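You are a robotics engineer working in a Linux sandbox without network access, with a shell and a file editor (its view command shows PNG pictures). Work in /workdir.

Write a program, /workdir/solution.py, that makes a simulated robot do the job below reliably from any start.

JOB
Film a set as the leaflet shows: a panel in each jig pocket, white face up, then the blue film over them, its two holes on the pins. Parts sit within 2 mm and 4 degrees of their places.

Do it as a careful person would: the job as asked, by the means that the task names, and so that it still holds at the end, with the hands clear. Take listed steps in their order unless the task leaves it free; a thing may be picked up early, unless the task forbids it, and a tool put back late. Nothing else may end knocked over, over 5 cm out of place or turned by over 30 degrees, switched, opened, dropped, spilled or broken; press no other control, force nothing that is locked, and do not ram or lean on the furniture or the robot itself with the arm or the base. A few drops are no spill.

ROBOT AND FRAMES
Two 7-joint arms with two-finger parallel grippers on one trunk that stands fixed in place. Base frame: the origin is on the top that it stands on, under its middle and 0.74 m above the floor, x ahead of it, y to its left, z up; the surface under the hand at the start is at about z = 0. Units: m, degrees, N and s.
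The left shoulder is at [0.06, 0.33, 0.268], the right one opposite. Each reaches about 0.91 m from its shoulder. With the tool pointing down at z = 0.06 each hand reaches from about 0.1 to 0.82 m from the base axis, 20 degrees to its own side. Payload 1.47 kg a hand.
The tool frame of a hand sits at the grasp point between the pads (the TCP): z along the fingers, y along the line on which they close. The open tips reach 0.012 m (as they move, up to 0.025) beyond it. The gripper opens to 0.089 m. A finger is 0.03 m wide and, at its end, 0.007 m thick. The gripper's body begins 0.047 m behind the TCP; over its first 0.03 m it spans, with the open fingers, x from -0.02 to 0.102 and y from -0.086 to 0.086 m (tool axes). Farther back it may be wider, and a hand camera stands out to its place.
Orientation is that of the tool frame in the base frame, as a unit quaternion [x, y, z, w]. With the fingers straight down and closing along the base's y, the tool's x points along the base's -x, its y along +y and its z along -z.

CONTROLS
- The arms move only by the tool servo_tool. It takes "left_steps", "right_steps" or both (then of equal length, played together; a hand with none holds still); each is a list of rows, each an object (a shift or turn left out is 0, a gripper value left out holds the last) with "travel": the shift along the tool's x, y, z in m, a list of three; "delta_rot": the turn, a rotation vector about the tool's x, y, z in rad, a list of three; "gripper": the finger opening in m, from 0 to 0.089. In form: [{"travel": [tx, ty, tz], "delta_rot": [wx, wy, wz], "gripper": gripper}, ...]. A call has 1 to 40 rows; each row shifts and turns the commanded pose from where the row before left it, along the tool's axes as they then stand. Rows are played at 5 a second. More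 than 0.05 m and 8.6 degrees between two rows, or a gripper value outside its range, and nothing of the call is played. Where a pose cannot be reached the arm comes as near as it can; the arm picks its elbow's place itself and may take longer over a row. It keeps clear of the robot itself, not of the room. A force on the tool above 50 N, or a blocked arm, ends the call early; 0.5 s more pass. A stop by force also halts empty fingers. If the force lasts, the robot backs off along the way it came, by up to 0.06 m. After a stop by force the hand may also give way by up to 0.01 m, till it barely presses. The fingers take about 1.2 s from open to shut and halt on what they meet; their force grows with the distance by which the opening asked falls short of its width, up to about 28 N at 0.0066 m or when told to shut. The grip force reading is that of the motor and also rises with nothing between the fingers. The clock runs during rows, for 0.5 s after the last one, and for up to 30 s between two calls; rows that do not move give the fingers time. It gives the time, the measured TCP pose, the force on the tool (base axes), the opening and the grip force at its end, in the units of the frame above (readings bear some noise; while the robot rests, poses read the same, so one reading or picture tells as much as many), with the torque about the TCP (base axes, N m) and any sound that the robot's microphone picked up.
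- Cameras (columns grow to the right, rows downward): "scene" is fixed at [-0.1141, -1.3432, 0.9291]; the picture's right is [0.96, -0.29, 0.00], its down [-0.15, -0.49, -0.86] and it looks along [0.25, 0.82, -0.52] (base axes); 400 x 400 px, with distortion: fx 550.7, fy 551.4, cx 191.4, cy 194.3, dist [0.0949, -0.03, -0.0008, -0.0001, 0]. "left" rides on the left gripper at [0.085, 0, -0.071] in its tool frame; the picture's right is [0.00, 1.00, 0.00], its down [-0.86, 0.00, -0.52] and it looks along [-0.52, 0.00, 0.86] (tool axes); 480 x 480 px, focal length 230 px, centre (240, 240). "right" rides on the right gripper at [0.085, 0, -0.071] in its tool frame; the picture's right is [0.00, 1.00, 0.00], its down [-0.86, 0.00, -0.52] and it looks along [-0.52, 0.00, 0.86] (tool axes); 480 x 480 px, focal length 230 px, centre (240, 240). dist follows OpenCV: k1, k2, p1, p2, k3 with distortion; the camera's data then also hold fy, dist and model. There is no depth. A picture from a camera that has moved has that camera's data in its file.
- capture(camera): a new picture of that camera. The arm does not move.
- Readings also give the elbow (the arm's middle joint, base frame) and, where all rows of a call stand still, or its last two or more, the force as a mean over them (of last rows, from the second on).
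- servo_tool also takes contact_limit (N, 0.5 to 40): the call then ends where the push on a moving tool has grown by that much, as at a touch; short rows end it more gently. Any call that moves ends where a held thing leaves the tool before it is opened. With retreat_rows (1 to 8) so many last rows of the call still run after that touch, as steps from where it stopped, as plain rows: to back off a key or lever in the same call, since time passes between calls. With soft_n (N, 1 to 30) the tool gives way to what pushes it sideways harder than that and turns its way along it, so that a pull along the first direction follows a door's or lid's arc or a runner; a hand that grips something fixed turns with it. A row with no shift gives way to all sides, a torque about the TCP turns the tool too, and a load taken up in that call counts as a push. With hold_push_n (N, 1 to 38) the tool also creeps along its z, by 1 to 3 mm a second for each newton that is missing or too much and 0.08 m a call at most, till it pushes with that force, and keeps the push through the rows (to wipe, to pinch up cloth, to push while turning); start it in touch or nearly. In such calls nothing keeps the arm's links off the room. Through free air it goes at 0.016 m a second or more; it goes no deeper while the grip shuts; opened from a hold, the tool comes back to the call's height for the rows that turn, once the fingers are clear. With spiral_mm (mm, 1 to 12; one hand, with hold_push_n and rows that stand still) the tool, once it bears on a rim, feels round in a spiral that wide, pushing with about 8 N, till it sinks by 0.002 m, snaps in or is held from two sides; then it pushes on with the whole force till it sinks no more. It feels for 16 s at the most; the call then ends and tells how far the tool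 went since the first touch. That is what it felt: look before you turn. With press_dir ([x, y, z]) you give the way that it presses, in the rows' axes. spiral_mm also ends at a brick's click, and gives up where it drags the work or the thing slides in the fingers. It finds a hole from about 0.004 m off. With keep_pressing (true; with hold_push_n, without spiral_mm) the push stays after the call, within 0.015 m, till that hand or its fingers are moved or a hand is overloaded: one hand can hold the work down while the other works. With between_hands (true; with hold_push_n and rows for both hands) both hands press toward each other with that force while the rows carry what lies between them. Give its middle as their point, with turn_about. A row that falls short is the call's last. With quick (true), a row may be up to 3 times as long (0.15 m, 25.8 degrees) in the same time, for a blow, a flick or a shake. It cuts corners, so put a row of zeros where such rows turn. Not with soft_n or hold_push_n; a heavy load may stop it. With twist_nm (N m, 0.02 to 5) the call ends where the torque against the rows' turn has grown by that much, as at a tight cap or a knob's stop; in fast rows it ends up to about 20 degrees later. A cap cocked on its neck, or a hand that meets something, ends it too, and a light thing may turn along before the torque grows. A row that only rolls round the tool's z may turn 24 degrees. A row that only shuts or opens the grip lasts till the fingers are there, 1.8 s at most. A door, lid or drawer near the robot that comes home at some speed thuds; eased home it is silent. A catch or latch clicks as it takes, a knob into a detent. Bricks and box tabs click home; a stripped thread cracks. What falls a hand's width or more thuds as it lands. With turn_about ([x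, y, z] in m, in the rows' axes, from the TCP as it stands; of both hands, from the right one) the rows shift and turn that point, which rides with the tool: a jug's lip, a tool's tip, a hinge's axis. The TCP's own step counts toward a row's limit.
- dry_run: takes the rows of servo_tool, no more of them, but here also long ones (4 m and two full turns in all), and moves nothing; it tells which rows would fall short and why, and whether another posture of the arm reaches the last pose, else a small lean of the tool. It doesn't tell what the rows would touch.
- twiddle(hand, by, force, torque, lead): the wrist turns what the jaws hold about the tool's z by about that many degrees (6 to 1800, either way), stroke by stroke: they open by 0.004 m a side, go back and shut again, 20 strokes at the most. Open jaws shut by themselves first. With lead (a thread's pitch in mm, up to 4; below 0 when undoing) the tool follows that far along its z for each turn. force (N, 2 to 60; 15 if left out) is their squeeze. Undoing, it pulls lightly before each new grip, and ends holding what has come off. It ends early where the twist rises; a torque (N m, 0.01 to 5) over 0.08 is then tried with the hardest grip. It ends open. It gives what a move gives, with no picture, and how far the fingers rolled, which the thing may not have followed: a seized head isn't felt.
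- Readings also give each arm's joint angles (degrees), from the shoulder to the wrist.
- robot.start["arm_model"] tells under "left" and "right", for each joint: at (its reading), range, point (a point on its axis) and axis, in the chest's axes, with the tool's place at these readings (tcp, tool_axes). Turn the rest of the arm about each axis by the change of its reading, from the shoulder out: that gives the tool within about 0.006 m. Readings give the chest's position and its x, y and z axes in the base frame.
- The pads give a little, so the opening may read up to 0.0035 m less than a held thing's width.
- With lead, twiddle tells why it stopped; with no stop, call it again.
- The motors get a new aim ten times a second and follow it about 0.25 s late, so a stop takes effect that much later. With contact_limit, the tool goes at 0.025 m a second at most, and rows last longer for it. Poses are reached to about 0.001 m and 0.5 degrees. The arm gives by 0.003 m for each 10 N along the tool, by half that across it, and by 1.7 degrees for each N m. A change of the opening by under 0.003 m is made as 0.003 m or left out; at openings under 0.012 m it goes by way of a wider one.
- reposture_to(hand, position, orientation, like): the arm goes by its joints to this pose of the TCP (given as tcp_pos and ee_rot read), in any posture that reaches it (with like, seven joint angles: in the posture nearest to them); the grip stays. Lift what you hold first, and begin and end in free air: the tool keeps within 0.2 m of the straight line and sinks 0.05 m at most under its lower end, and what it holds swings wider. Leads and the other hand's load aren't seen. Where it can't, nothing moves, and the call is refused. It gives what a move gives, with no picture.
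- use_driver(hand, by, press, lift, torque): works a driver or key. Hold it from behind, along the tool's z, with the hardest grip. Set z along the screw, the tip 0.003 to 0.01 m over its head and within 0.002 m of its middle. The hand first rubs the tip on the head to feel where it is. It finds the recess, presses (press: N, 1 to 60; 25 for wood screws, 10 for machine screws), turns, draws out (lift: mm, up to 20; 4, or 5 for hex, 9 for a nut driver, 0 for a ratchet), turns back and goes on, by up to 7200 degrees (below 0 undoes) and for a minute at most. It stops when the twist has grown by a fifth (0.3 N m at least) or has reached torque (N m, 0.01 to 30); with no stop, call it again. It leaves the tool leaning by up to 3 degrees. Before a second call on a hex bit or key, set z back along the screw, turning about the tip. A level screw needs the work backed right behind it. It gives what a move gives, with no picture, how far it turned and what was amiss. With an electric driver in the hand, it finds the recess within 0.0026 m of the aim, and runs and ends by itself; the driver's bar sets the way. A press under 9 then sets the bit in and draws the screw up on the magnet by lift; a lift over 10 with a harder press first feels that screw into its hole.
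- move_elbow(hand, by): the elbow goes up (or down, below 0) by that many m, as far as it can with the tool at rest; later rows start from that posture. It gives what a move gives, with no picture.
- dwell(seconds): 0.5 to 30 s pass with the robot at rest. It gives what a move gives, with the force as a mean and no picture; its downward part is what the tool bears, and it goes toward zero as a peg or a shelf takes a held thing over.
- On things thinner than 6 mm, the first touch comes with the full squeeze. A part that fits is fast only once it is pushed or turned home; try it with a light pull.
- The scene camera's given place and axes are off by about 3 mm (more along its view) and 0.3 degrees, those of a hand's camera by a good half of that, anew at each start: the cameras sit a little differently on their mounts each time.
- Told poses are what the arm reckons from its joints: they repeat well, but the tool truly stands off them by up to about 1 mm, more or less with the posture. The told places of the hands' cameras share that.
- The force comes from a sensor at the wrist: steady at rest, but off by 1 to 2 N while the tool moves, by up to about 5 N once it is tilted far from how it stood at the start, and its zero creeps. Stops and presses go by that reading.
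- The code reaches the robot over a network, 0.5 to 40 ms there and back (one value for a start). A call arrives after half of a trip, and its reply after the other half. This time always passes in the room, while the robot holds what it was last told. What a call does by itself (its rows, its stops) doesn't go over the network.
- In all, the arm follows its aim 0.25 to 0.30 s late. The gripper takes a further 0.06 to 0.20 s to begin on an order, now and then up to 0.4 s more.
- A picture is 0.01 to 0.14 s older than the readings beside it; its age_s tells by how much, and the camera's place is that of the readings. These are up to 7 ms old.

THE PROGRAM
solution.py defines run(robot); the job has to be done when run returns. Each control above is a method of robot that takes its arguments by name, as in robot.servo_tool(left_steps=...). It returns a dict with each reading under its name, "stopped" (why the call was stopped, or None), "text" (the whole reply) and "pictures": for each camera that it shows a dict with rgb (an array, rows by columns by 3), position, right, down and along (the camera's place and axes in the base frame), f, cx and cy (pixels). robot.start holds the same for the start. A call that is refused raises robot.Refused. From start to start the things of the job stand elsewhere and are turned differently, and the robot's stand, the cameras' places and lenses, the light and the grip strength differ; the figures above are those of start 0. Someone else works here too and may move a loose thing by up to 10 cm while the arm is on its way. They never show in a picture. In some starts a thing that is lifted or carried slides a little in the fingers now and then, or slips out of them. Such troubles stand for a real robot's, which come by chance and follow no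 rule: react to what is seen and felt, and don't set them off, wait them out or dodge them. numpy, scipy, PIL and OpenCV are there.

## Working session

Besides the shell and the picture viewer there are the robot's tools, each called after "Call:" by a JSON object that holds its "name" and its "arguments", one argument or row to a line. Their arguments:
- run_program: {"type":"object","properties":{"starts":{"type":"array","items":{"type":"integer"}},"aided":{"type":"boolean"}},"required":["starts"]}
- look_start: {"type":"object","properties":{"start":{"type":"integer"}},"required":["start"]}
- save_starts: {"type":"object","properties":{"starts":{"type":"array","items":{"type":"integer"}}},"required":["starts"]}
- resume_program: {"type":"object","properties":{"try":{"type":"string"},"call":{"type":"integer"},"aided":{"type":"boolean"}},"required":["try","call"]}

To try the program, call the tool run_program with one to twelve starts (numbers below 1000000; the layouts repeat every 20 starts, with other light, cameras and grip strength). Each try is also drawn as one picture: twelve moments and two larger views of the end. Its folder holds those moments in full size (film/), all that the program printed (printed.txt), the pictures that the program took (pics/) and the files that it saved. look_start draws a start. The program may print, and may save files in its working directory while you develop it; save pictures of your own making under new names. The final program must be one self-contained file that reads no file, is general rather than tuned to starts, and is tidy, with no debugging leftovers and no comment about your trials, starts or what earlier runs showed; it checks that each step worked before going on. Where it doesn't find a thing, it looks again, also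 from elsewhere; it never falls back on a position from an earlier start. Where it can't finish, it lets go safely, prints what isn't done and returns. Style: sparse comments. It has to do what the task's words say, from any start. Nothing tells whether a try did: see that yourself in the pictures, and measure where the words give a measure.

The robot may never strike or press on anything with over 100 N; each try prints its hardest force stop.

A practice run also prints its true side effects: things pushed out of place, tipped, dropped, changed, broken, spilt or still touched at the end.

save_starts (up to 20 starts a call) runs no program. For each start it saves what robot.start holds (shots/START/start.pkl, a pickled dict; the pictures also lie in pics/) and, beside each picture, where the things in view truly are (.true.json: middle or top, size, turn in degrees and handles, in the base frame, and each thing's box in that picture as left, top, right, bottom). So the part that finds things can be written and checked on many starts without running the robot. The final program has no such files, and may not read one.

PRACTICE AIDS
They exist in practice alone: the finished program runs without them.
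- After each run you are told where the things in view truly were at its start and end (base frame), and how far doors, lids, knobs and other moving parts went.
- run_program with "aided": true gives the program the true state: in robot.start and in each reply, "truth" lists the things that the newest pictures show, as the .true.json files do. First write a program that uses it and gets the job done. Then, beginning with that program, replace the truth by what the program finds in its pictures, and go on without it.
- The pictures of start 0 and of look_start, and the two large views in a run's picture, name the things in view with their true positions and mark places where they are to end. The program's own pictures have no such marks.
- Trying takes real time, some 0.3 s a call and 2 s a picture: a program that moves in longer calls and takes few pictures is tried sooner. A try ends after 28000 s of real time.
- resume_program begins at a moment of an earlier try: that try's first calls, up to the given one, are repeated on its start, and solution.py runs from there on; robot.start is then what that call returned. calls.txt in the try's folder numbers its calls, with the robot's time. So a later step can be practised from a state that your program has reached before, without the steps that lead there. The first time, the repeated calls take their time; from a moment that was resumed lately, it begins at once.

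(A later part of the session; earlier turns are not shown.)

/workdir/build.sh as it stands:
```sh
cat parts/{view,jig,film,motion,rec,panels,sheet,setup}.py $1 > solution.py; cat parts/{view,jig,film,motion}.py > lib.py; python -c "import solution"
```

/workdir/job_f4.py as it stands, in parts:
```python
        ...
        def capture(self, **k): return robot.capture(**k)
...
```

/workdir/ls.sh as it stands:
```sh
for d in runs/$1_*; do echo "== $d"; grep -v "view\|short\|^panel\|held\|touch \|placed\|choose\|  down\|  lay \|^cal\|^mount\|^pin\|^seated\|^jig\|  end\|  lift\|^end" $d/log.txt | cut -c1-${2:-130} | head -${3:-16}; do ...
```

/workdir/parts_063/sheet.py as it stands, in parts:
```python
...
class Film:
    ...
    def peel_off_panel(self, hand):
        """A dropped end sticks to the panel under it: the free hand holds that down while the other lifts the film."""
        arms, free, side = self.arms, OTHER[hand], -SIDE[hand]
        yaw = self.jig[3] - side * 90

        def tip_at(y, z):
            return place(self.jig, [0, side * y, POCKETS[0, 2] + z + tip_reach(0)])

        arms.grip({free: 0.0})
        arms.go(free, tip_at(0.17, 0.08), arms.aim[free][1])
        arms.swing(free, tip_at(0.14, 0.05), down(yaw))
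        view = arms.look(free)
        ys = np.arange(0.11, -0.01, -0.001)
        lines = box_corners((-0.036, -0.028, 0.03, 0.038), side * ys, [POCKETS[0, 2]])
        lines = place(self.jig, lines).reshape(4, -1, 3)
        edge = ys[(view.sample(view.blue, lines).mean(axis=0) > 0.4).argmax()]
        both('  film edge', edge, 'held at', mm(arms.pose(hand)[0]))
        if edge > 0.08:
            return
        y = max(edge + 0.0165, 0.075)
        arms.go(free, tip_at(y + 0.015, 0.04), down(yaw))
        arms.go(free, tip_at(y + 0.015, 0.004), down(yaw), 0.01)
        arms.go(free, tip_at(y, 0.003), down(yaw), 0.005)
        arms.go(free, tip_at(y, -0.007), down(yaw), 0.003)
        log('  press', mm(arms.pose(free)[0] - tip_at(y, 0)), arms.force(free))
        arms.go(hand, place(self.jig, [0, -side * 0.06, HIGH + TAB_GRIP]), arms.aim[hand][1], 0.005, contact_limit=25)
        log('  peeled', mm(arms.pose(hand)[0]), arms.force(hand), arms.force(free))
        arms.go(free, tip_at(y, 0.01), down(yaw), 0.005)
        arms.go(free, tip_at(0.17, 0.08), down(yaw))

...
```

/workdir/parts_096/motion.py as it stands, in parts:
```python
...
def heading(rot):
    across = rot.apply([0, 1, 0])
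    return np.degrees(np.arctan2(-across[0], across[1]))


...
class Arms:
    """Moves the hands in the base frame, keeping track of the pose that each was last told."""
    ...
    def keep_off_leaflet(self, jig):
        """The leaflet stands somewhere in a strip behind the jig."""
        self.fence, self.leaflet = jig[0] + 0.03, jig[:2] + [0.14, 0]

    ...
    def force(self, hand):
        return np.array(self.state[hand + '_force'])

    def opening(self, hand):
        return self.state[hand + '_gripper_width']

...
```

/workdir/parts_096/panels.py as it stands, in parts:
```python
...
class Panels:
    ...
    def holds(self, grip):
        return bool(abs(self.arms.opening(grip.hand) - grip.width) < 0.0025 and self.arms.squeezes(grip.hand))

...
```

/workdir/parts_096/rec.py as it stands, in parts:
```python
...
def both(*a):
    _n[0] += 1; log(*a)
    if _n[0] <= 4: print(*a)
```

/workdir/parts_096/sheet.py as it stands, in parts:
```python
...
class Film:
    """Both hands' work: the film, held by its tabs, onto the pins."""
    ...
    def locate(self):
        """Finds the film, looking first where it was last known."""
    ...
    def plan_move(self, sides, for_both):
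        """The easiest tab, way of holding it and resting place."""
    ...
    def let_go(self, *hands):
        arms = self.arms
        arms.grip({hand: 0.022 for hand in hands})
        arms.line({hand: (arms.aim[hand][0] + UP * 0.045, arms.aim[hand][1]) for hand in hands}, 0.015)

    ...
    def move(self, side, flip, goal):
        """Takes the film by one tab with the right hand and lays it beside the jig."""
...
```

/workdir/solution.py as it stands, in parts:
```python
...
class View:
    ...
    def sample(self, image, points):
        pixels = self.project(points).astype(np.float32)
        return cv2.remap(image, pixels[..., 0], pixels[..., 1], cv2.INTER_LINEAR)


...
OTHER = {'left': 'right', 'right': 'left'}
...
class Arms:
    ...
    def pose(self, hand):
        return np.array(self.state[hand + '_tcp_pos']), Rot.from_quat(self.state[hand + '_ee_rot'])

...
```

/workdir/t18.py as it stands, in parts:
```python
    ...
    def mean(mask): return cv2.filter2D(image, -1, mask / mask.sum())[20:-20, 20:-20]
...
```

```bash
cd /workdir && awk '/def keeps_hold/,0' solution.py
```

```text
    def keeps_hold(self):
        """True if both tabs are still held; else lays the film aside with the hand that has it."""
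        arms, held = self.arms, [hand for hand in SIDE if self.holds(hand)]
        if len(held) == 2:
            return True
        self.let_go(*[hand for hand in SIDE if hand not in held])
        for hand in held:
            side, tab = SIDE[hand], arms.pose(hand)[0]
            if tab[2] < CARRY and np.linalg.norm(tab[:2] - end_of(self.jig, side)[:2]) < 0.03:
                self.peel_off_panel(hand)
            arms.park(OTHER[hand])
            if self.hang(hand, np.array([0, -side * 0.11, 0])):
                self.roll_down(hand, side, 0, self.resting_place(hand, side, 0, (1, -1), True)[1])
            self.let_go(hand)
        return False

    def tip_over(self, hand, y, z):
        """The pose of shut fingers whose tips are over the middle panel on that hand's side."""
        side = SIDE[hand]
        return place(self.jig, [0, side * y, POCKETS[0, 2] + z + tip_reach(0)]), down(self.jig[3] - side * 90)

    def dropped_edge(self, hand):
        """How far from the jig's middle the end lies that this hand has lost."""
        arms = self.arms
        arms.grip({hand: 0.0})
        arms.go(hand, self.tip_over(hand, 0.17, 0.08)[0], arms.aim[hand][1])
        arms.swing(hand, *self.tip_over(hand, 0.14, 0.05))
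        view = arms.look(hand)
        ys = np.arange(0.115, -0.01, -0.001)
        lines = box_corners((-0.036, -0.028, 0.03, 0.038), SIDE[hand] * ys, [POCKETS[0, 2]])
        lines = place(self.jig, lines).reshape(4, -1, 3)
        edge = ys[(view.sample(view.blue, lines).mean(axis=0) > 0.4).argmax()]
        return edge

    def bare_panel(self, hand, edge):
        """Takes a dropped end again and slides it inwards, level, until the panel under it shows."""
        arms, side, other = self.arms, SIDE[hand], OTHER[hand]
        inward = turn(self.jig[3]).apply([0, -side, 0])
        arms.go(hand, *self.tip_over(hand, 0.17, 0.1))
        arms.shift(other, -0.003 * (inward + UP))  # taut, the film would tip the panel out of its pocket
        self.pose = np.append(place(self.jig, [0, side * (edge - FILM[1]), POCKETS[0, 2]]), self.jig[3])
        if self.reach_tab(hand, side, near=-150) is not None and self.pinch(hand):
            start, far = arms.pose(hand)[0], arms.aim[other][0]
            base = place(self.jig, [0, 0, POCKETS[0, 2] + TAB_GRIP])
            arms.shift(hand, -UP * 0.003)
            for _ in range(50):
                slid = max((arms.pose(hand)[0] - start) @ inward, 0)
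                length = np.linalg.norm(far - base) + 0.65 * slid
                height = base[2] + np.sqrt(length ** 2 - np.linalg.norm((far - base)[:2]) ** 2)
                arms.go(other, np.append(far[:2], height), arms.aim[other][1])
                force = arms.force(hand) - self.idle[hand]
                if edge - slid < 0.06 or np.linalg.norm(force) > 32:
                    break
                arms.pull({hand: inward * 0.002 + UP * 0.0002 * (force[2] - 11)})
        self.let_go(hand)

    def peel_off_panel(self, hand):
        """A dropped end sticks to the panel under it: the free hand holds that down while the other lifts the film."""
        arms, free = self.arms, OTHER[hand]
        edge = self.dropped_edge(free)
        if edge > 0.063:
            self.bare_panel(free, edge)
            edge = self.dropped_edge(free)
        y = max(edge + 0.0165, 0.075)
        for out, z, step in ((0.015, 0.04, 0.04), (0.015, 0.004, 0.01), (0, 0.003, 0.005), (0, -0.007, 0.003)):
            arms.go(free, *self.tip_over(free, y + out, z), step)
        top = place(self.jig, [0, SIDE[hand] * 0.06, HIGH + TAB_GRIP])
        arms.go(hand, top, arms.aim[hand][1], 0.005, contact_limit=25)
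        arms.go(free, *self.tip_over(free, y, 0.01), 0.005)
        arms.go(free, *self.tip_over(free, 0.17, 0.08))

    def see_ring(self, hand, droop):
        """The ring beside a held tab, or None. Its size gives its height only roughly, so the pin's tip bounds that."""
        view = self.arms.look(hand)
        for sag in (droop, 0.0, 0.02):
            from_tab = HOLE * [1, SIDE[hand], 1] - [0, SIDE[hand] * FILM[1], TAB_GRIP + sag]
            ring = fit_ring(view, view.tcp + turn(heading(view.rot)).apply(from_tab))
            if ring is not None:
                highest = max(view.tcp[2] - TAB_GRIP - 0.012, PIN_TIP)
                return np.append(view.on_plane(view.project(ring), min(ring[2], highest))[:2], ring[2])
        return None

    def ring_error(self, view, pin):
        """How far a ring that lies on the panels is from its pin; infinite if it isn't made out."""
        pin = np.append(pin[:2], 0.0155)
        ring = fit_ring(view, pin)
        return np.inf if ring is None else np.linalg.norm(view.on_plane(view.project(ring), pin[2]) - pin)

    def lay(self, pins):
        """Lowers the film step by step, steering each ring onto its pin, and lets go. True if it then lies on both."""
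        arms = self.arms
        goals = both_tabs(at_height(self.jig, 0.06), SPAN)
        idle = {hand: arms.force(hand) for hand in SIDE}
        droop, threaded, landed = dict.fromkeys(SIDE, 0.015), dict.fromkeys(SIDE, False), {}
        aims, nudges = dict(pins), {hand: itertools.cycle(NUDGES) for hand in SIDE}
        for _ in range(36):
            arms.settle(goals, 0.0004, 3)
            for hand in [hand for hand in goals if not self.holds(hand)]:
                if self.ring_error(arms.look(hand), pins[hand]) > 0.0028:
                    return self.keeps_hold()
                self.let_go(hand)
                threaded[hand] = landed[hand] = True
                del goals[hand]
            heights = {hand: goals[hand][0][2] - TAB_GRIP for hand in goals}
            for hand, height in heights.items():
                force, shift, sink = arms.force(hand) - idle[hand], np.zeros(3), 0.002
                borne = force[2] > 2.2
                landed[hand] = borne or height < FLAT + 0.0005
                ring = self.see_ring(hand, droop[hand])
                if ring is not None:
                    threaded[hand] = ring[2] < PIN_TIP - 0.0015 and np.linalg.norm((ring - pins[hand])[:2]) < 0.0028
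                hanging = not threaded[hand] and (borne or (ring is not None and height < PIN_TIP - 0.005))
                if hanging:
                    aim = pins[hand] + next(nudges[hand])
                    shift, aims[hand] = aim - aims[hand], aim
                if ring is not None:
                    most = 0.0025 if ring[2] < PIN_TIP + 0.005 else 0.015
                    off = np.clip(ring - aims[hand], -most, most) * [1, 1, 0]
                    shift, droop[hand] = -off * (0.5 if threaded[hand] else 1), height - ring[2]
                    gap = min(ring[2], height - 0.01) - PIN_TIP
                    sink = max(gap - 0.006, 0.003 if np.linalg.norm(off) < 0.0018 else 0.001)
                if hanging:
                    sink = min(height - PIN_TIP - 0.005, 0)
                elif landed[hand] or (height < PIN_TIP and threaded[hand] and not threaded[OTHER[hand]]):
                    sink = 0
                allowed = np.array([2 if threaded[hand] else 4, 2, 2])
                shift += 0.0003 * (force - np.clip(force, -allowed, allowed))
                height = max(height - sink, heights.get(OTHER[hand], FLAT) - 0.014, FLAT)
                goals[hand] = np.append((arms.pose(hand)[0] + shift)[:2], height + TAB_GRIP), goals[hand][1]
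            if all(threaded.values()) and all(landed.values()):
                break
        self.let_go(*SIDE)
        self.pose = at_height(self.jig, POCKETS[0, 2])
        return self.on_pins(all(threaded.values()))

    def on_pins(self, threaded):
        """True if the film covers the jig with both rings down; a ring that isn't made out counts as last seen."""
        self.arms.park('right')
        self.arms.rise('left', 0.1)
        errors = np.full(2, np.inf)
        for offset, yaw in (((-0.01, 0), 0), ((-0.04, 0), 20), ((-0.03, 0.02), 45), ((-0.03, -0.03), 30)):
            view = self.arms.look_down('left', self.jig[:2] + offset, 0.17, yaw, 10)
            if mosaic([view], Grid(self.pose, FILM, 0.004), lambda view: view.blue)[0].mean() < 0.35:
                return False
            pins = place(self.jig, HOLE * [[1, 1, 1], [1, -1, 1]])
            errors = np.minimum(errors, [self.ring_error(view, pin) for pin in pins])
            if (errors < 0.0022).all():
                return True
        return all(error < 0.0022 if np.isfinite(error) else threaded for error in errors)

    def nearly_on(self):
        return np.linalg.norm((self.pose - self.jig)[:2]) < 0.015 and abs(wrap(self.pose[3] - self.jig[3])) < 8

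    def make_ready(self, panels_in):
        """Gets the film off the jig and, if there is room, to where both hands can take it. True if it was moved."""
        for moves in range(5):
            self.locate()
            if panels_in and self.nearly_on():
                return moves > 0
            on_jig = self.covers_jig(self.pose)
            if self.strain_of_both(self.pose) < (8 if self.tried else 6) and not on_jig:
                return moves > 0
            plan = self.plan_move((1, -1), True)
            if not panels_in and plan[2][1] > self.jig[1]:
                if not on_jig:
                    return moves > 0
                plan = self.plan_move((-1,), False)
            self.move(*plan)
        raise Unfinished('the film could not be laid out beside the jig')


def find_jig(arms):
    for spot, yaw in (((0.32, -0.03), 0), ((0.32, -0.15), 45), ((0.32, 0.1), 45)):
        score, jig = spot_jig(arms.look_down('left', spot, 0.42, yaw, 15))
        if score > 0.45:
            return jig
    raise Unfinished('the jig was not found')


def calibrate(arms, hand, jig):
    """Sets a camera's mount from two views of the jig at different turns of the hand, and gives the jig's pose."""
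    axes, fits, reaches = [], [], (0.007, 0.004, 0.002)
    for yaw in (90, 0, 50, 110, -15):
        view = arms.look_down(hand, jig[:2] + [0.02, 0], 0.18, SIDE[hand] * yaw, 15)
        fit = fit_jig(view, jig, reaches)
        if fit is None:
            fit = fit_jig(view, spot_jig(view)[1], reaches)
        if fit is not None and np.linalg.norm(fit[:2] - jig[:2]) < 0.025:
            axes.append(view.axes)
            fits.append(fit)
        if len(fits) > 1 and np.ptp(axes, axis=0).max() > 0.5:
            break
    else:
        raise Unfinished('the jig is not clearly seen')
    terms = np.concatenate([np.hstack([np.eye(3)[:, :2], -a.T]) for a in axes])
    solution = np.linalg.lstsq(terms, np.concatenate([fit[:3] for fit in fits]), rcond=None)[0]
    arms.mount[hand] += solution[2:]
    return np.array([*solution[:2], 0, np.mean([fit[3] for fit in fits])])


def find_pin(arms, hand, jig):
    """Where a hand's camera has its pin from the pose in which that hand will hold the film."""
    position, rot = both_tabs(jig + [0, 0, 0.04, 0], SPAN)[hand]
    arms.swing(hand, position + UP * 0.04, rot, near=-150)
    arms.settle({hand: (position, rot)}, 0.001, 2)
    seen = fit_jig(arms.look(hand), jig)
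    return place(jig if seen is None else seen, HOLE * [1, SIDE[hand], 1])


def prepare(arms):
    """Finds the jig, clears it of the film and measures it with both cameras. Gives the film and the pins' places."""
    for hand in SIDE:
        arms.rise(hand, CLEAR + 0.02)
    for hand in SIDE:
        arms.park(hand)
    jig = find_jig(arms)
    arms.keep_off_leaflet(jig)
    film = Film(arms, jig)
    film.make_ready(panels_in=False)
    pins = {}
    for hand in ('right', 'left'):
        arms.park(OTHER[hand])
        film.jig = calibrate(arms, hand, film.jig)
        pins[hand] = find_pin(arms, hand, film.jig)
    return film, pins


def cover(panels, film, pins):
    """Puts the film on, checking the panels again whenever it has been carried past them."""
    for attempt in range(5):
        moved = film.make_ready(panels_in=True)
        if (moved or attempt) and not film.nearly_on() and panels.fill():
            film.make_ready(panels_in=True)
        if film.lift() and film.lay(pins):
            return
    raise Unfinished('it could not be brought onto them')


def run(robot):
    arms = Arms(robot)
    missing = 'the panels are not all seated and the film is not on the pins'
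    try:
        film, pins = prepare(arms)
        panels = Panels(arms, film.jig)
        panels.fill()
        missing = 'the film is not on the pins'
        cover(panels, film, pins)
        print('Done: six panels are seated and the film lies on both pins.')
    except (Unfinished, robot.Refused, ValueError, cv2.error) as reason:
        print(f'Not done: {missing} ({reason}).')
        arms.put_down()
    for hand in SIDE:
        arms.park(hand)
```

```bash
cd /workdir && python - <<'EOF'
p='parts/sheet.py'
s=open(p).read()
s=s.replace('''        edge = ys[(view.sample(view.blue, lines).mean(axis=0) > 0.4).argmax()]
        both('  film edge', edge, 'held at', mm(arms.pose(OTHER[hand])[0]))
        return edge
''','''        return ys[(view.sample(view.blue, lines).mean(axis=0) > 0.4).argmax()]
''')
s=s.replace('''                self.let_go(hand)
                threaded[hand] = landed[hand] = True
''','''                self.let_go(hand)  # this end has dropped onto its pin; the other hand carries on
                threaded[hand] = landed[hand] = True
''')
s=s.replace('''        if edge > 0.063:
''','''        both('  film edge', edge, 'held at', mm(arms.pose(hand)[0]))
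        if edge > 0.063:
''')
open(p,'w').write(s)
EOF
python clean.py && cp solution.py final_b.py && grep -n -E "pickle|open\(|log\(|both\(|truth" solution.py
```

```text
unused {'_', 'run', '__init__'}
1317 lines; []
leftovers []
193:    brightness = np.log(view.rgb[:, :, 2].astype(np.float32) + 20)
280:    even = np.abs(np.diff(np.log(middle + 1))).max() < 0.3
382:    image = view.sample(np.log(view.grey + 20), grid.points)
909:    def strain_of_both(self, film):
929:            options.append((laying + uneven + for_both * self.strain_of_both(goal), goal))
1057:            top = min(tops, key=lambda top: self.strain_of_both(top) + 20 * np.linalg.norm((top - start)[:2]))
1224:            if self.strain_of_both(self.pose) < (8 if self.tried else 6) and not on_jig:
```

Call:
{"name": "run_program", "arguments": {
  "starts": [96,97,98,99,100,101,102,103,104,105,106,107]
}}

```text
start 96: the program ran to its end; ended at 372 s after 318 calls; force stops 0; side effects: none; picture: runs/097_start96/film.png
truly, at the start (base frame, m): framed light panel middle [0.428, 0.351, 0.014], turned -88.0 degrees; framed light panel middle [0.417, 0.249, 0.014], turned -90.0 degrees; framed light panel middle [0.361, 0.348, 0.014], turned -99.0 degrees; framed light panel middle [0.35, 0.246, 0.014], turned -91.0 degrees; framed light panel middle [0.276, 0.349, 0.014], turned -81.0 degrees; framed light panel middle [0.293, 0.248, 0.014], turned -85.0 degrees; blue tabbed film middle [0.436, -0.498, 0.013], turned -160.0 degrees; filming leaflet middle [0.606, -0.019, 0.133], turned -88.0 degrees
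truly, at the end (base frame, m): blue tabbed film middle [0.351, 0.03, 0.028], turned -90.0 degrees
Done: six panels are seated and the film lies on both pins.

start 97: the program ran to its end; ended at 401 s after 326 calls; force stops 0; side effects: none; picture: runs/097_start97/film.png
truly, at the start (base frame, m): framed light panel middle [0.36, 0.196, 0.014], turned -85.0 degrees; framed light panel middle [0.373, 0.1, 0.014], turned -87.0 degrees; framed light panel middle [0.299, 0.202, 0.014], turned -92.0 degrees; framed light panel middle [0.3, 0.096, 0.014], turned -91.0 degrees; framed light panel middle [0.239, 0.198, 0.014], turned -92.0 degrees; framed light panel middle [0.233, 0.101, 0.014], turned -90.0 degrees; blue tabbed film middle [0.021, -0.545, 0.013], turned 133.0 degrees; filming leaflet middle [0.551, -0.078, 0.133], turned -85.0 degrees
truly, at the end (base frame, m): blue tabbed film middle [0.3, -0.121, 0.028], turned -90.0 degrees
Done: six panels are seated and the film lies on both pins.

start 98: the program ran to its end; ended at 365 s after 307 calls; force stops 0; side effects: none; picture: runs/097_start98/film.png
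truly, at the start (base frame, m): framed light panel middle [0.414, 0.145, 0.014], turned -87.0 degrees; framed light panel middle [0.429, 0.047, 0.014], turned -92.0 degrees; framed light panel middle [0.349, 0.153, 0.014], turned -92.0 degrees; framed light panel middle [0.35, 0.046, 0.014], turned -91.0 degrees; framed light panel middle [0.293, 0.153, 0.014], turned -90.0 degrees; framed light panel middle [0.289, 0.047, 0.014], turned -88.0 degrees; blue tabbed film middle [0.145, -0.473, 0.016], turned 2.0 degrees; filming leaflet middle [0.581, -0.099, 0.133], turned -88.0 degrees
truly, at the end (base frame, m): blue tabbed film middle [0.351, -0.17, 0.028], turned -90.0 degrees
Done: six panels are seated and the film lies on both pins.

start 99: the program ran to its end; ended at 483 s after 339 calls; force stops 1, the hardest at 63 N; side effects: none; picture: runs/097_start99/film.png
truly, at the start (base frame, m): framed light panel middle [0.328, 0.243, 0.014], turned -88.0 degrees; framed light panel middle [0.317, 0.149, 0.014], turned -90.0 degrees; framed light panel middle [0.249, 0.252, 0.014], turned -92.0 degrees; framed light panel middle [0.261, 0.154, 0.014], turned -93.0 degrees; framed light panel middle [0.186, 0.246, 0.014], turned -93.0 degrees; framed light panel middle [0.176, 0.148, 0.014], turned -82.0 degrees; blue tabbed film middle [-0.013, -0.539, 0.013], turned -34.0 degrees; filming leaflet middle [0.488, -0.019, 0.133], turned -86.0 degrees
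truly, at the end (base frame, m): framed light panel middle [0.194, -0.116, 0.014], turned -90.0 degrees; framed light panel middle [0.306, -0.023, 0.014], turned -90.0 degrees; framed light panel middle [0.25, -0.117, 0.014], turned -90.0 degrees; framed light panel middle [0.306, -0.117, 0.014], turned -90.0 degrees; framed light panel middle [0.194, -0.024, 0.014], turned -90.0 degrees; framed light panel middle [0.25, -0.023, 0.014], turned -90.0 degrees; blue tabbed film middle [0.265, 0.133, 0.034], turned -100.0 degrees
Not done: the film is not on the pins (the film could not be laid out beside the jig).

start 100: the program ran to its end; ended at 175 s after 117 calls; force stops 0; side effects: none; picture: runs/097_start100/film.png
truly, at the start (base frame, m): framed light panel middle [0.409, 0.145, 0.014], turned -87.0 degrees; framed light panel middle [0.417, 0.051, 0.014], turned -95.0 degrees; framed light panel middle [0.345, 0.151, 0.014], turned -95.0 degrees; framed light panel middle [0.358, 0.05, 0.014], turned -92.0 degrees; framed light panel middle [0.276, 0.148, 0.014], turned -92.0 degrees; framed light panel middle [0.287, 0.05, 0.014], turned -88.0 degrees; blue tabbed film middle [0.259, -0.183, 0.022], turned -69.0 degrees; filming leaflet middle [0.603, -0.077, 0.133], turned -88.0 degrees
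truly, at the end (base frame, m): framed light panel middle [0.409, 0.145, 0.014], turned -87.0 degrees; framed light panel middle [0.417, 0.051, 0.014], turned -95.0 degrees; framed light panel middle [0.345, 0.151, 0.014], turned -95.0 degrees; framed light panel middle [0.358, 0.05, 0.014], turned -92.0 degrees; framed light panel middle [0.276, 0.148, 0.014], turned -92.0 degrees; framed light panel middle [0.287, 0.05, 0.014], turned -88.0 degrees; blue tabbed film middle [0.259, -0.18, 0.023], turned -69.0 degrees
Not done: the panels are not all seated and the film is not on the pins (the film could not be laid out beside the jig).

start 101: the program ran to its end; ended at 387 s after 329 calls; force stops 0; side effects: none; picture: runs/097_start101/film.png
truly, at the start (base frame, m): framed light panel middle [0.424, 0.295, 0.014], turned -95.0 degrees; framed light panel middle [0.417, 0.199, 0.014], turned -90.0 degrees; framed light panel middle [0.349, 0.303, 0.014], turned -92.0 degrees; framed light panel middle [0.351, 0.198, 0.014], turned -93.0 degrees; framed light panel middle [0.284, 0.298, 0.014], turned -86.0 degrees; framed light panel middle [0.282, 0.197, 0.014], turned -90.0 degrees; blue tabbed film middle [0.216, -0.538, 0.013], turned 99.0 degrees; filming leaflet middle [0.592, -0.114, 0.133], turned -97.0 degrees
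truly, at the end (base frame, m): blue tabbed film middle [0.35, -0.02, 0.028], turned -90.0 degrees
Done: six panels are seated and the film lies on both pins.

start 102: the program ran to its end; ended at 387 s after 340 calls; force stops 0; side effects: none; picture: runs/097_start102/film.png
truly, at the start (base frame, m): framed light panel middle [0.419, 0.251, 0.014], turned -90.0 degrees; framed light panel middle [0.417, 0.155, 0.014], turned -80.0 degrees; framed light panel middle [0.349, 0.252, 0.014], turned -92.0 degrees; framed light panel middle [0.346, 0.157, 0.014], turned -94.0 degrees; framed light panel middle [0.283, 0.252, 0.014], turned -88.0 degrees; framed light panel middle [0.286, 0.153, 0.014], turned -92.0 degrees; blue tabbed film middle [0.618, -0.46, 0.013], turned -6.0 degrees; filming leaflet middle [0.625, -0.053, 0.133], turned -89.0 degrees
truly, at the end (base frame, m): blue tabbed film middle [0.351, -0.07, 0.029], turned -90.0 degrees
Done: six panels are seated and the film lies on both pins.

start 103: the program ran to its end; ended at 376 s after 333 calls; force stops 0; side effects: none; picture: runs/097_start103/film.png
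truly, at the start (base frame, m): framed light panel middle [0.419, 0.151, 0.014], turned -90.0 degrees; framed light panel middle [0.419, 0.049, 0.014], turned -90.0 degrees; framed light panel middle [0.344, 0.147, 0.014], turned -91.0 degrees; framed light panel middle [0.35, 0.046, 0.014], turned -91.0 degrees; framed light panel middle [0.283, 0.152, 0.014], turned -88.0 degrees; framed light panel middle [0.278, 0.057, 0.014], turned -95.0 degrees; blue tabbed film middle [0.153, -0.578, 0.013], turned 125.0 degrees; filming leaflet middle [0.61, -0.172, 0.133], turned -91.0 degrees
truly, at the end (base frame, m): blue tabbed film middle [0.35, -0.17, 0.028], turned -90.0 degrees
Done: six panels are seated and the film lies on both pins.

start 104: the program ran to its end; ended at 447 s after 371 calls; force stops 0; side effects: none; picture: runs/097_start104/film.png
truly, at the start (base frame, m): framed light panel middle [0.425, 0.45, 0.014], turned -96.0 degrees; framed light panel middle [0.411, 0.349, 0.014], turned -98.0 degrees; framed light panel middle [0.346, 0.447, 0.014], turned -84.0 degrees; framed light panel middle [0.35, 0.346, 0.014], turned -91.0 degrees; framed light panel middle [0.283, 0.452, 0.014], turned -88.0 degrees; framed light panel middle [0.271, 0.354, 0.014], turned -90.0 degrees; blue tabbed film middle [0.194, -0.142, 0.015], turned -103.0 degrees; filming leaflet middle [0.576, 0.062, 0.133], turned -90.0 degrees
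truly, at the end (base frame, m): blue tabbed film middle [0.351, 0.13, 0.028], turned -90.0 degrees
Done: six panels are seated and the film lies on both pins.

start 105: the program ran to its end; ended at 397 s after 329 calls; force stops 0; side effects: none; picture: runs/097_start105/film.png
truly, at the start (base frame, m): framed light panel middle [0.408, 0.147, 0.014], turned -89.0 degrees; framed light panel middle [0.409, 0.052, 0.014], turned -92.0 degrees; framed light panel middle [0.349, 0.153, 0.014], turned -92.0 degrees; framed light panel middle [0.35, 0.046, 0.014], turned -91.0 degrees; framed light panel middle [0.283, 0.152, 0.014], turned -88.0 degrees; framed light panel middle [0.284, 0.055, 0.014], turned -86.0 degrees; blue tabbed film middle [0.171, -0.493, 0.017], turned -10.0 degrees; filming leaflet middle [0.582, -0.263, 0.133], turned -92.0 degrees
truly, at the end (base frame, m): blue tabbed film middle [0.35, -0.17, 0.028], turned -90.0 degrees
Done: six panels are seated and the film lies on both pins.

start 106: the program ran to its end; ended at 514 s after 446 calls; force stops 0; side effects: none; picture: runs/097_start106/film.png
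truly, at the start (base frame, m): framed light panel middle [0.411, 0.292, 0.014], turned -91.0 degrees; framed light panel middle [0.417, 0.199, 0.014], turned -90.0 degrees; framed light panel middle [0.347, 0.299, 0.014], turned -87.0 degrees; framed light panel middle [0.357, 0.198, 0.014], turned -92.0 degrees; framed light panel middle [0.274, 0.298, 0.014], turned -91.0 degrees; framed light panel middle [0.282, 0.197, 0.014], turned -90.0 degrees; blue tabbed film middle [0.522, -0.535, 0.013], turned -73.0 degrees; filming leaflet middle [0.584, -0.137, 0.133], turned -89.0 degrees
truly, at the end (base frame, m): blue tabbed film middle [0.35, -0.02, 0.028], turned -90.0 degrees
Done: six panels are seated and the film lies on both pins.

start 107: the program ran to its end; ended at 428 s after 359 calls; force stops 0; side effects: none; picture: runs/097_start107/film.png
truly, at the start (base frame, m): framed light panel middle [0.423, 0.449, 0.014], turned -89.0 degrees; framed light panel middle [0.414, 0.356, 0.014], turned -87.0 degrees; framed light panel middle [0.349, 0.452, 0.014], turned -92.0 degrees; framed light panel middle [0.35, 0.346, 0.014], turned -91.0 degrees; framed light panel middle [0.283, 0.452, 0.014], turned -88.0 degrees; framed light panel middle [0.279, 0.351, 0.014], turned -93.0 degrees; blue tabbed film middle [0.595, -0.35, 0.013], turned 155.0 degrees; filming leaflet middle [0.616, 0.171, 0.133], turned -92.0 degrees
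truly, at the end (base frame, m): blue tabbed film middle [0.351, 0.13, 0.03], turned -90.0 degrees
Done: six panels are seated and the film lies on both pins.
```

```bash
cd /workdir && ls runs/097_start99/pics | grep png | tail -32 | tr '\n' ' '; python - <<'EOF'
import cv2, glob, numpy as np
def sheet(fs, out, cols=6, size=320):
    ims=[]
    for f in fs:
        im=cv2.resize(cv2.imread(f),(size,size)); cv2.putText(im,f.split('/')[-1][:-4],(4,18),0,.6,(0,255,255),2); ims.append(im)
    while len(ims)%cols: ims.append(0*ims[0])
    cv2.imwrite(out,np.vstack([np.hstack(ims[i:i+cols]) for i in range(0,len(ims),cols)]))
fs=sorted(glob.glob('runs/097_start99/pics/*.png'))
sheet(fs[-24:],'v/a.png')
fs=sorted(glob.glob('runs/097_start107/pics/*.png'))
sheet(fs[-6:],'v/b.png',3,480)
EOF
```

```text
232_left.png 234_left.png 236_left.png 238_left.png 245_right.png 247_right.png 249_right.png 251_right.png 259_left.png 266_right.png 268_right.png 315_left.png 317_left.png 324_right.png 326_right.png 328_right.png 330_right.png 336_left.png 338_left.png 340_left.png 343_left.png 345_left.png 347_left.png 351_right.png 353_right.png 355_right.png 357_right.png 362_left.png 368_right.png 370_right.png 372_right.png 374_right.png 
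```

View /workdir/v/a.png

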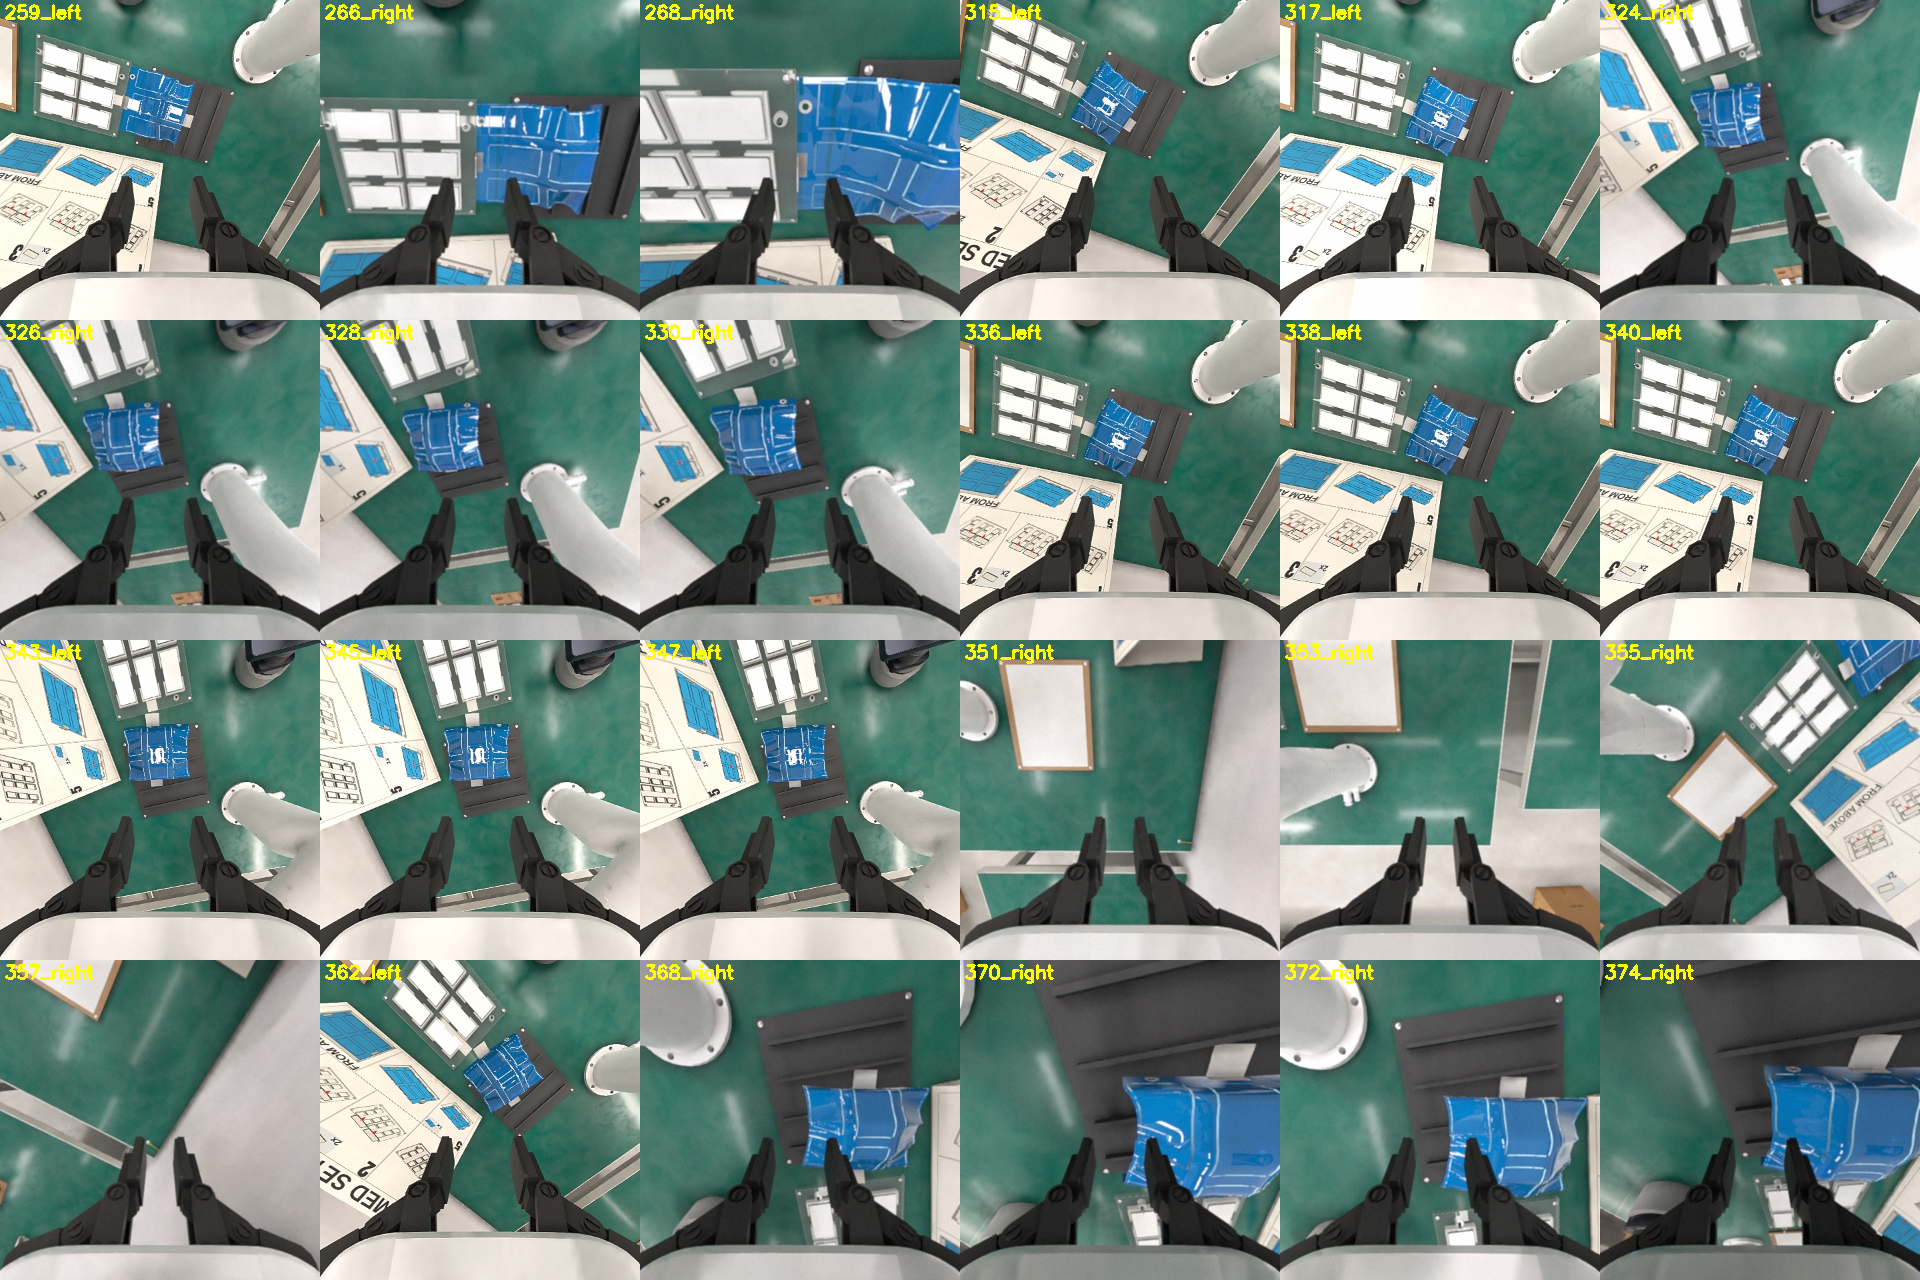

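View /workdir/v/b.png

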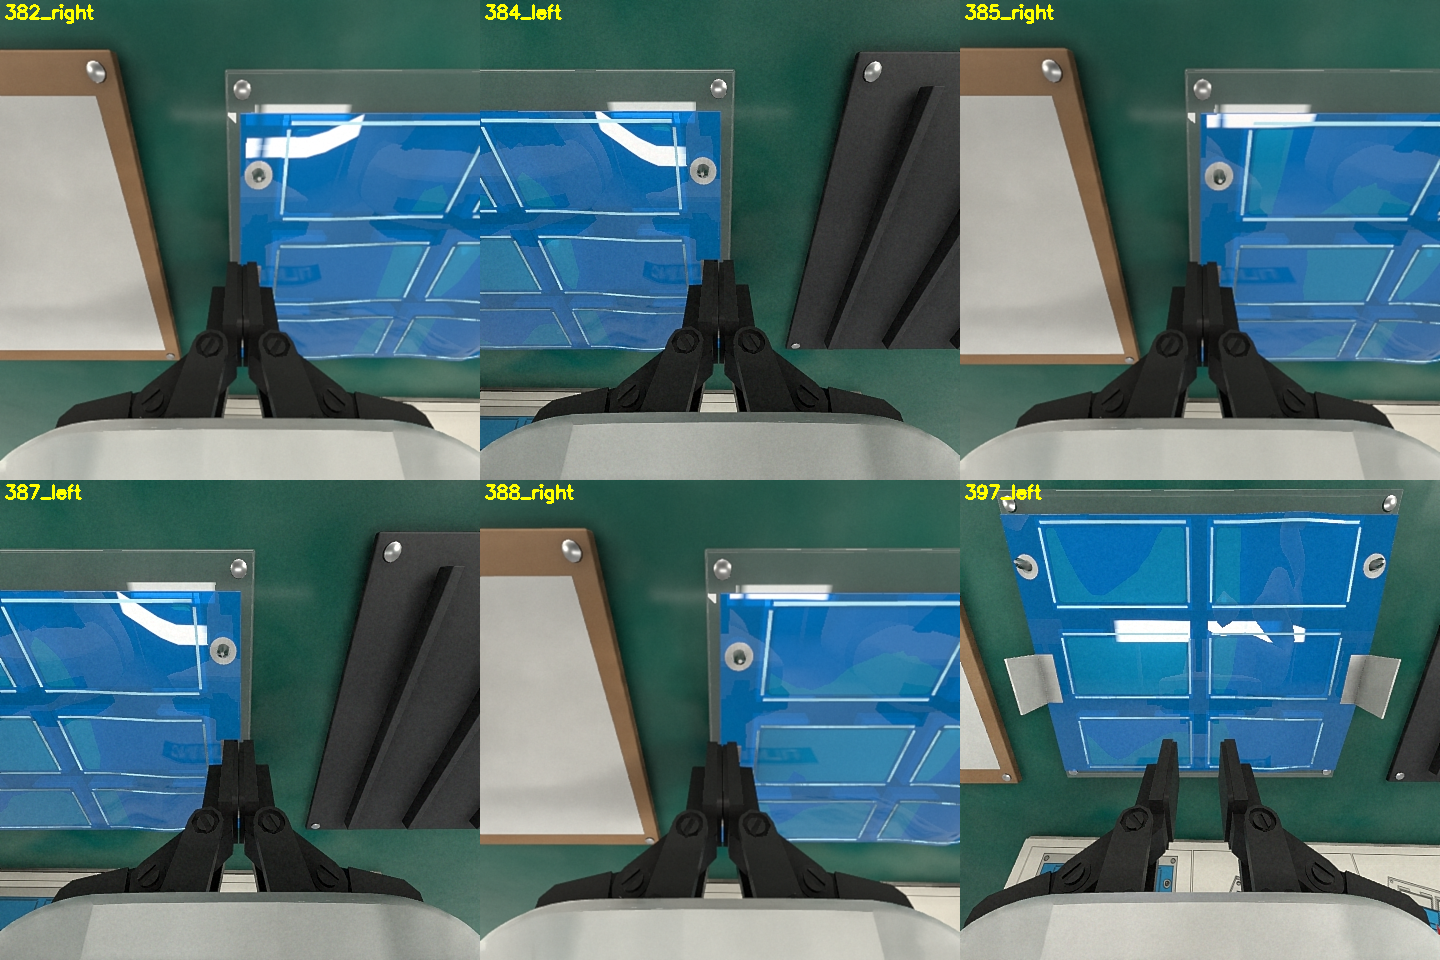

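```bash
cd /workdir && cat > sheet_of.py <<'EOF'
import cv2, glob, sys, numpy as np
run, lo, hi = sys.argv[1], int(sys.argv[2]), int(sys.argv[3])
cols, size = (int(sys.argv[4]), int(sys.argv[5])) if len(sys.argv) > 4 else (6, 320)
fs=[f for f in sorted(glob.glob(f'runs/{run}/pics/*.png')) if lo <= int(f.split('/')[-1][:3]) <= hi]
ims=[]
for f in fs:
    im=cv2.resize(cv2.imread(f),(size,size)); cv2.putText(im,f.split('/')[-1][:-4],(4,18),0,.6,(0,255,255),2); ims.append(im)
while len(ims)%cols: ims.append(0*ims[0])
cv2.imwrite('v/a.png',np.vstack([np.hstack(ims[i:i+cols]) for i in range(0,len(ims),cols)]))
EOF
ls runs/097_start99/pics | grep png | tr '\n' ' ' | sed 's/.png//g'; python sheet_of.py 097_start99 150 260; sed -n '/^class Film/,/def keeps_hold/p' solution.py | head -5; grep -n "19" ls.sh | head -2; ls -d runs/*start{19,39,59,79}
```

```text
000_left 000_right 000_scene 009_left 014_right 017_right 019_right 022_right 025_right 031_left 034_left 037_left 041_left 044_left 048_left 056_left 058_left 063_left 068_left 075_left 080_left 085_left 087_left 094_left 096_left 101_left 103_left 110_left 114_left 118_left 121_left 128_left 131_left 135_left 141_left 148_left 150_left 154_left 157_left 163_right 168_right 170_right 232_left 234_left 236_left 238_left 245_right 247_right 249_right 251_right 259_left 266_right 268_right 315_left 317_left 324_right 326_right 328_right 330_right 336_left 338_left 340_left 343_left 345_left 347_left 351_right 353_right 355_right 357_right 362_left 368_right 370_right 372_right 374_right class Film:
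    """Both hands' work: the film, held by its tabs, onto the pins."""

    def __init__(self, arms, jig):
        self.arms, self.jig = arms, jig
runs/012_start39
runs/022_start19
runs/056_start19
runs/059_start59
runs/062_start79
```

View /workdir/v/a.png

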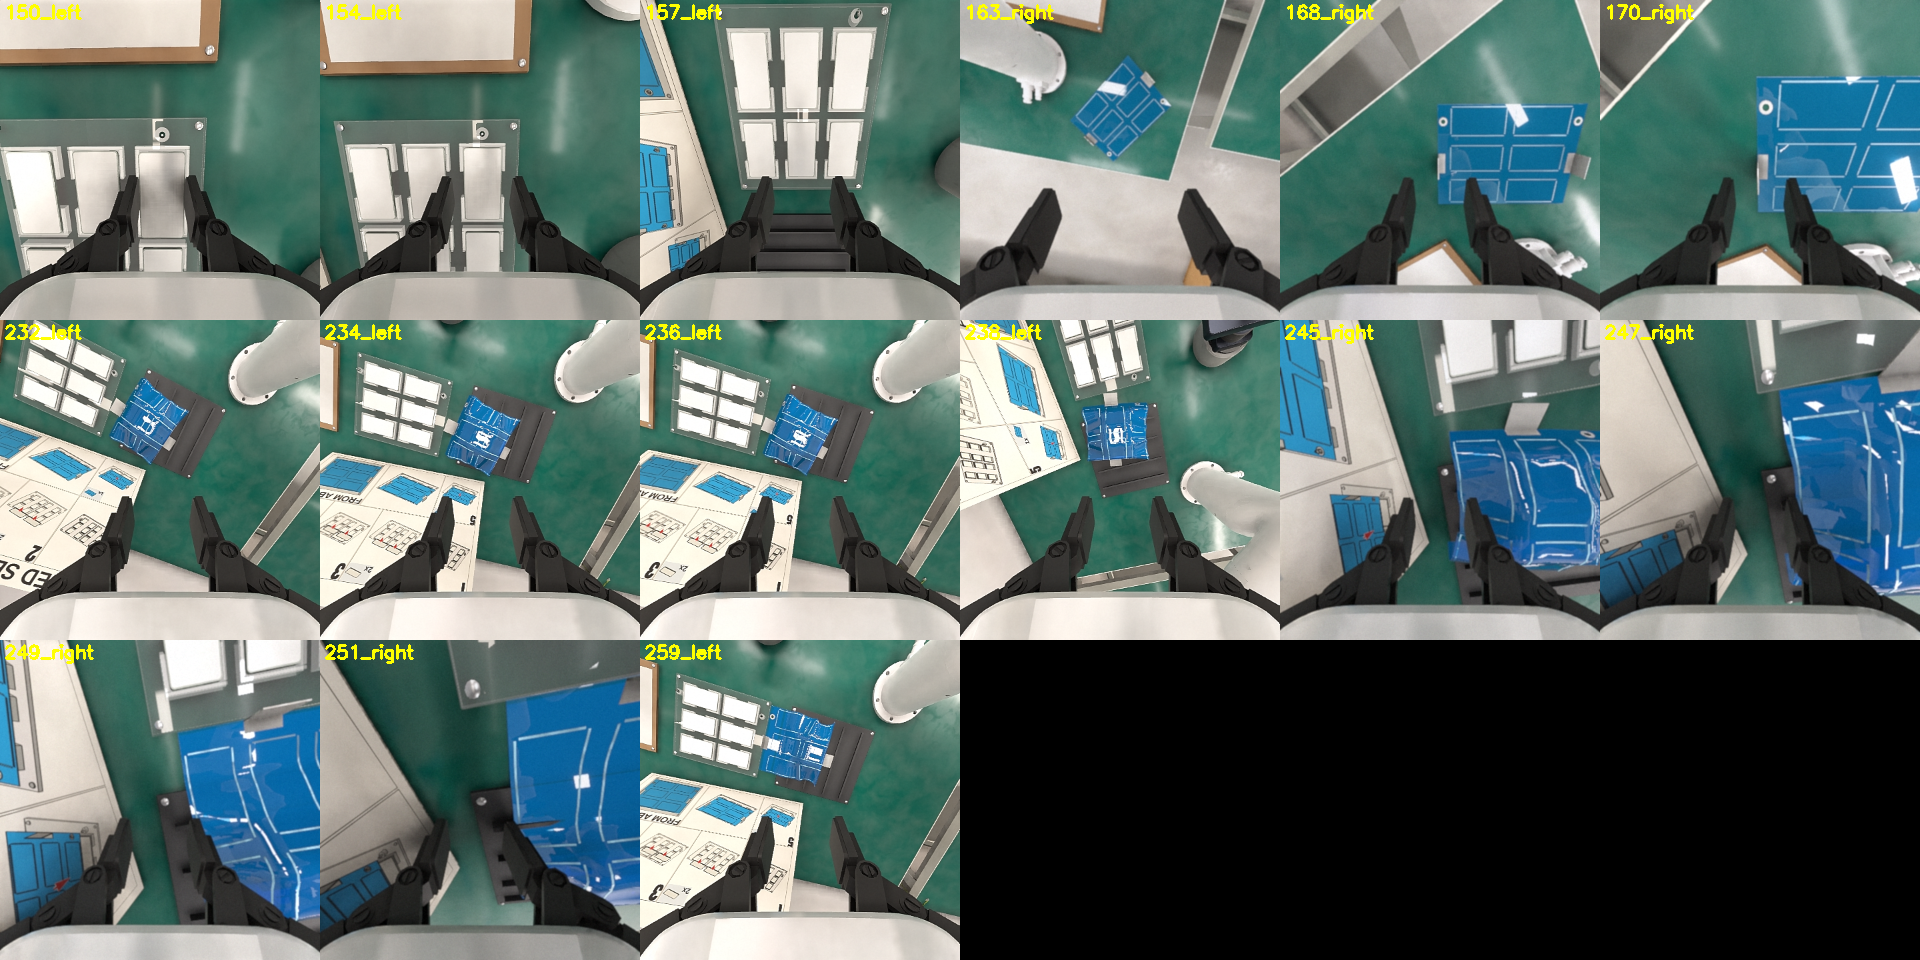

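```bash
cd /workdir && for r in 062_start79 059_start59 056_start19; do echo $r; grep -a -E "^film|plans|strain|laid|short|stop" runs/$r/log.txt | cut -c1-170; done; grep -n capture runs/097_start99/calls.txt | sed -n 36,46p | tr '\n' ';'
```

```text
062_start79
film 0.02 [ 100. -588.    5.  -90.] None
film 0.74 [  -8. -536.    5.   54.] [ -12.59 -538.04    0.52   55.96]
  strain 179.86060282916839 False
  plans [(6.8, -1, 0, [272.0, 180.0, 10.0, -12.0])]
film 0.84 [ -12.59 -538.04    5.     58.  ] [ -13.46 -537.78   -0.53   55.95]
  strain 179.52358078711126 False
  plans [(7.1, -1, 0, [271.0, 180.0, 10.0, -12.0])]
  laid 0.0007 [-0.3  0.   0.8] [-0.05  3.44 33.5 ]
film 0.86 [270.69 183.83   5.   -10.  ] [271.21 183.66  17.39 -11.42]
  strain 2.0144064655516507 False
059_start59
film 0.02 [ 100. -588.    5.  -90.] None
film 0.78 [  -8. -540.    5.   58.] [ -11.87 -538.85   -1.78   56.  ]
  strain 180.12839294082943 False
  plans [(6.8, -1, 0, [272.0, 180.0, 10.0, -12.0])]
film 0.85 [ -11.87 -538.85    5.     54.  ] [ -12.26 -539.01    0.66   55.98]
  strain 179.85130894441295 False
  plans [(7.2, -1, 0, [270.0, 180.0, 10.0, -12.0])]
  laid 0.0011 [-1.2 -0.8  6.5] [ 1.48  4.45 35.  ]
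film 0.82 [274.08 187.99   5.   -14.  ] [273.02 185.71  16.75 -11.97]
  strain 1.6838761129332238 False
056_start19
  [short] left [388.14 -30.   329.42] 4.4 0.5  [23.4, 12.3, 21.7, 84.6, 6.3, 94.5, -134.6]
film 0.02 [ 100. -592.    5.  -90.] None
film 0.78 [  -8. -540.    5.   58.] [ -13.9  -538.31   -0.19   55.76]
  strain 179.64392536527816 False
  plans [(6.7, -1, 0, [272.0, 178.0, 10.0, -12.0])]
film 0.9 [ -13.9  -538.31    5.     54.  ] [ -13.86 -538.21    1.74   55.85]
  strain 179.96285033233107 False
  plans [(7.0, -1, 0, [271.0, 180.0, 10.0, -12.0])]
  laid 0.0008 [0.7 0.4 2.5] [ 1.42  5.62 40.2 ]
film 0.88 [274.95 187.96   5.   -14.  ] [274.2  186.68  20.57 -12.17]
  strain 1.5329891448311272 False
132:132 191.3 s capture;137:137 201.8 s capture;141:141 211.0 s capture;143:143 212.2 s capture;200:200 285.0 s capture;202:202 286.2 s capture;204:204 287.3 s capture;206:206 289.9 s capture;212:212 304.2 s capture;214:214 306.1 s capture;216:216 308.4 s capture;
```

```bash
cd /workdir && cat > job_k8.py <<'EOF'


def truth(robot, label):
    r = robot.capture(camera='scene')
    t = r.get('truth')
    t = t['things'] if isinstance(t, dict) and 'things' in t else t
    log('   ', label, [(np.array(x['centre']) * 1000).round().tolist() + (np.array(x['size']) * 1000).round().tolist() for x in t if 'film' in x['name'] and 'leaf' not in x['name']])


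def run(robot):
    arms = Arms(robot)
    jig = np.array([0.2503, -0.0702, 0, 0])
    arms.keep_off_leaflet(jig)
    film = Film(arms, jig)
    film.pose = np.array([-0.013, -0.539, 0, 56])
    play, pull = arms.play, arms.pull

    def played(*a, **k):
        ok = play(*a, **k)
        if film.holds('right'):
            log('  play', mm(arms.pose('right')[0]).round(), round(heading(arms.pose('right')[1])), arms.force('right'), ok)
            truth(robot, '')
        return ok

    def pulled(*a, **k):
        ok = pull(*a, **k)
        log('  pull', mm(arms.pose('right')[0]).round(), arms.force('right'), arms.opening('right'), ok)
        return ok
    arms.play, arms.pull = played, pulled
    film.locate()
    film.move(*film.plan_move((1, -1), True))
    film.locate()
EOF
bash build.sh job_k8.py
```

```text
(no output)
```

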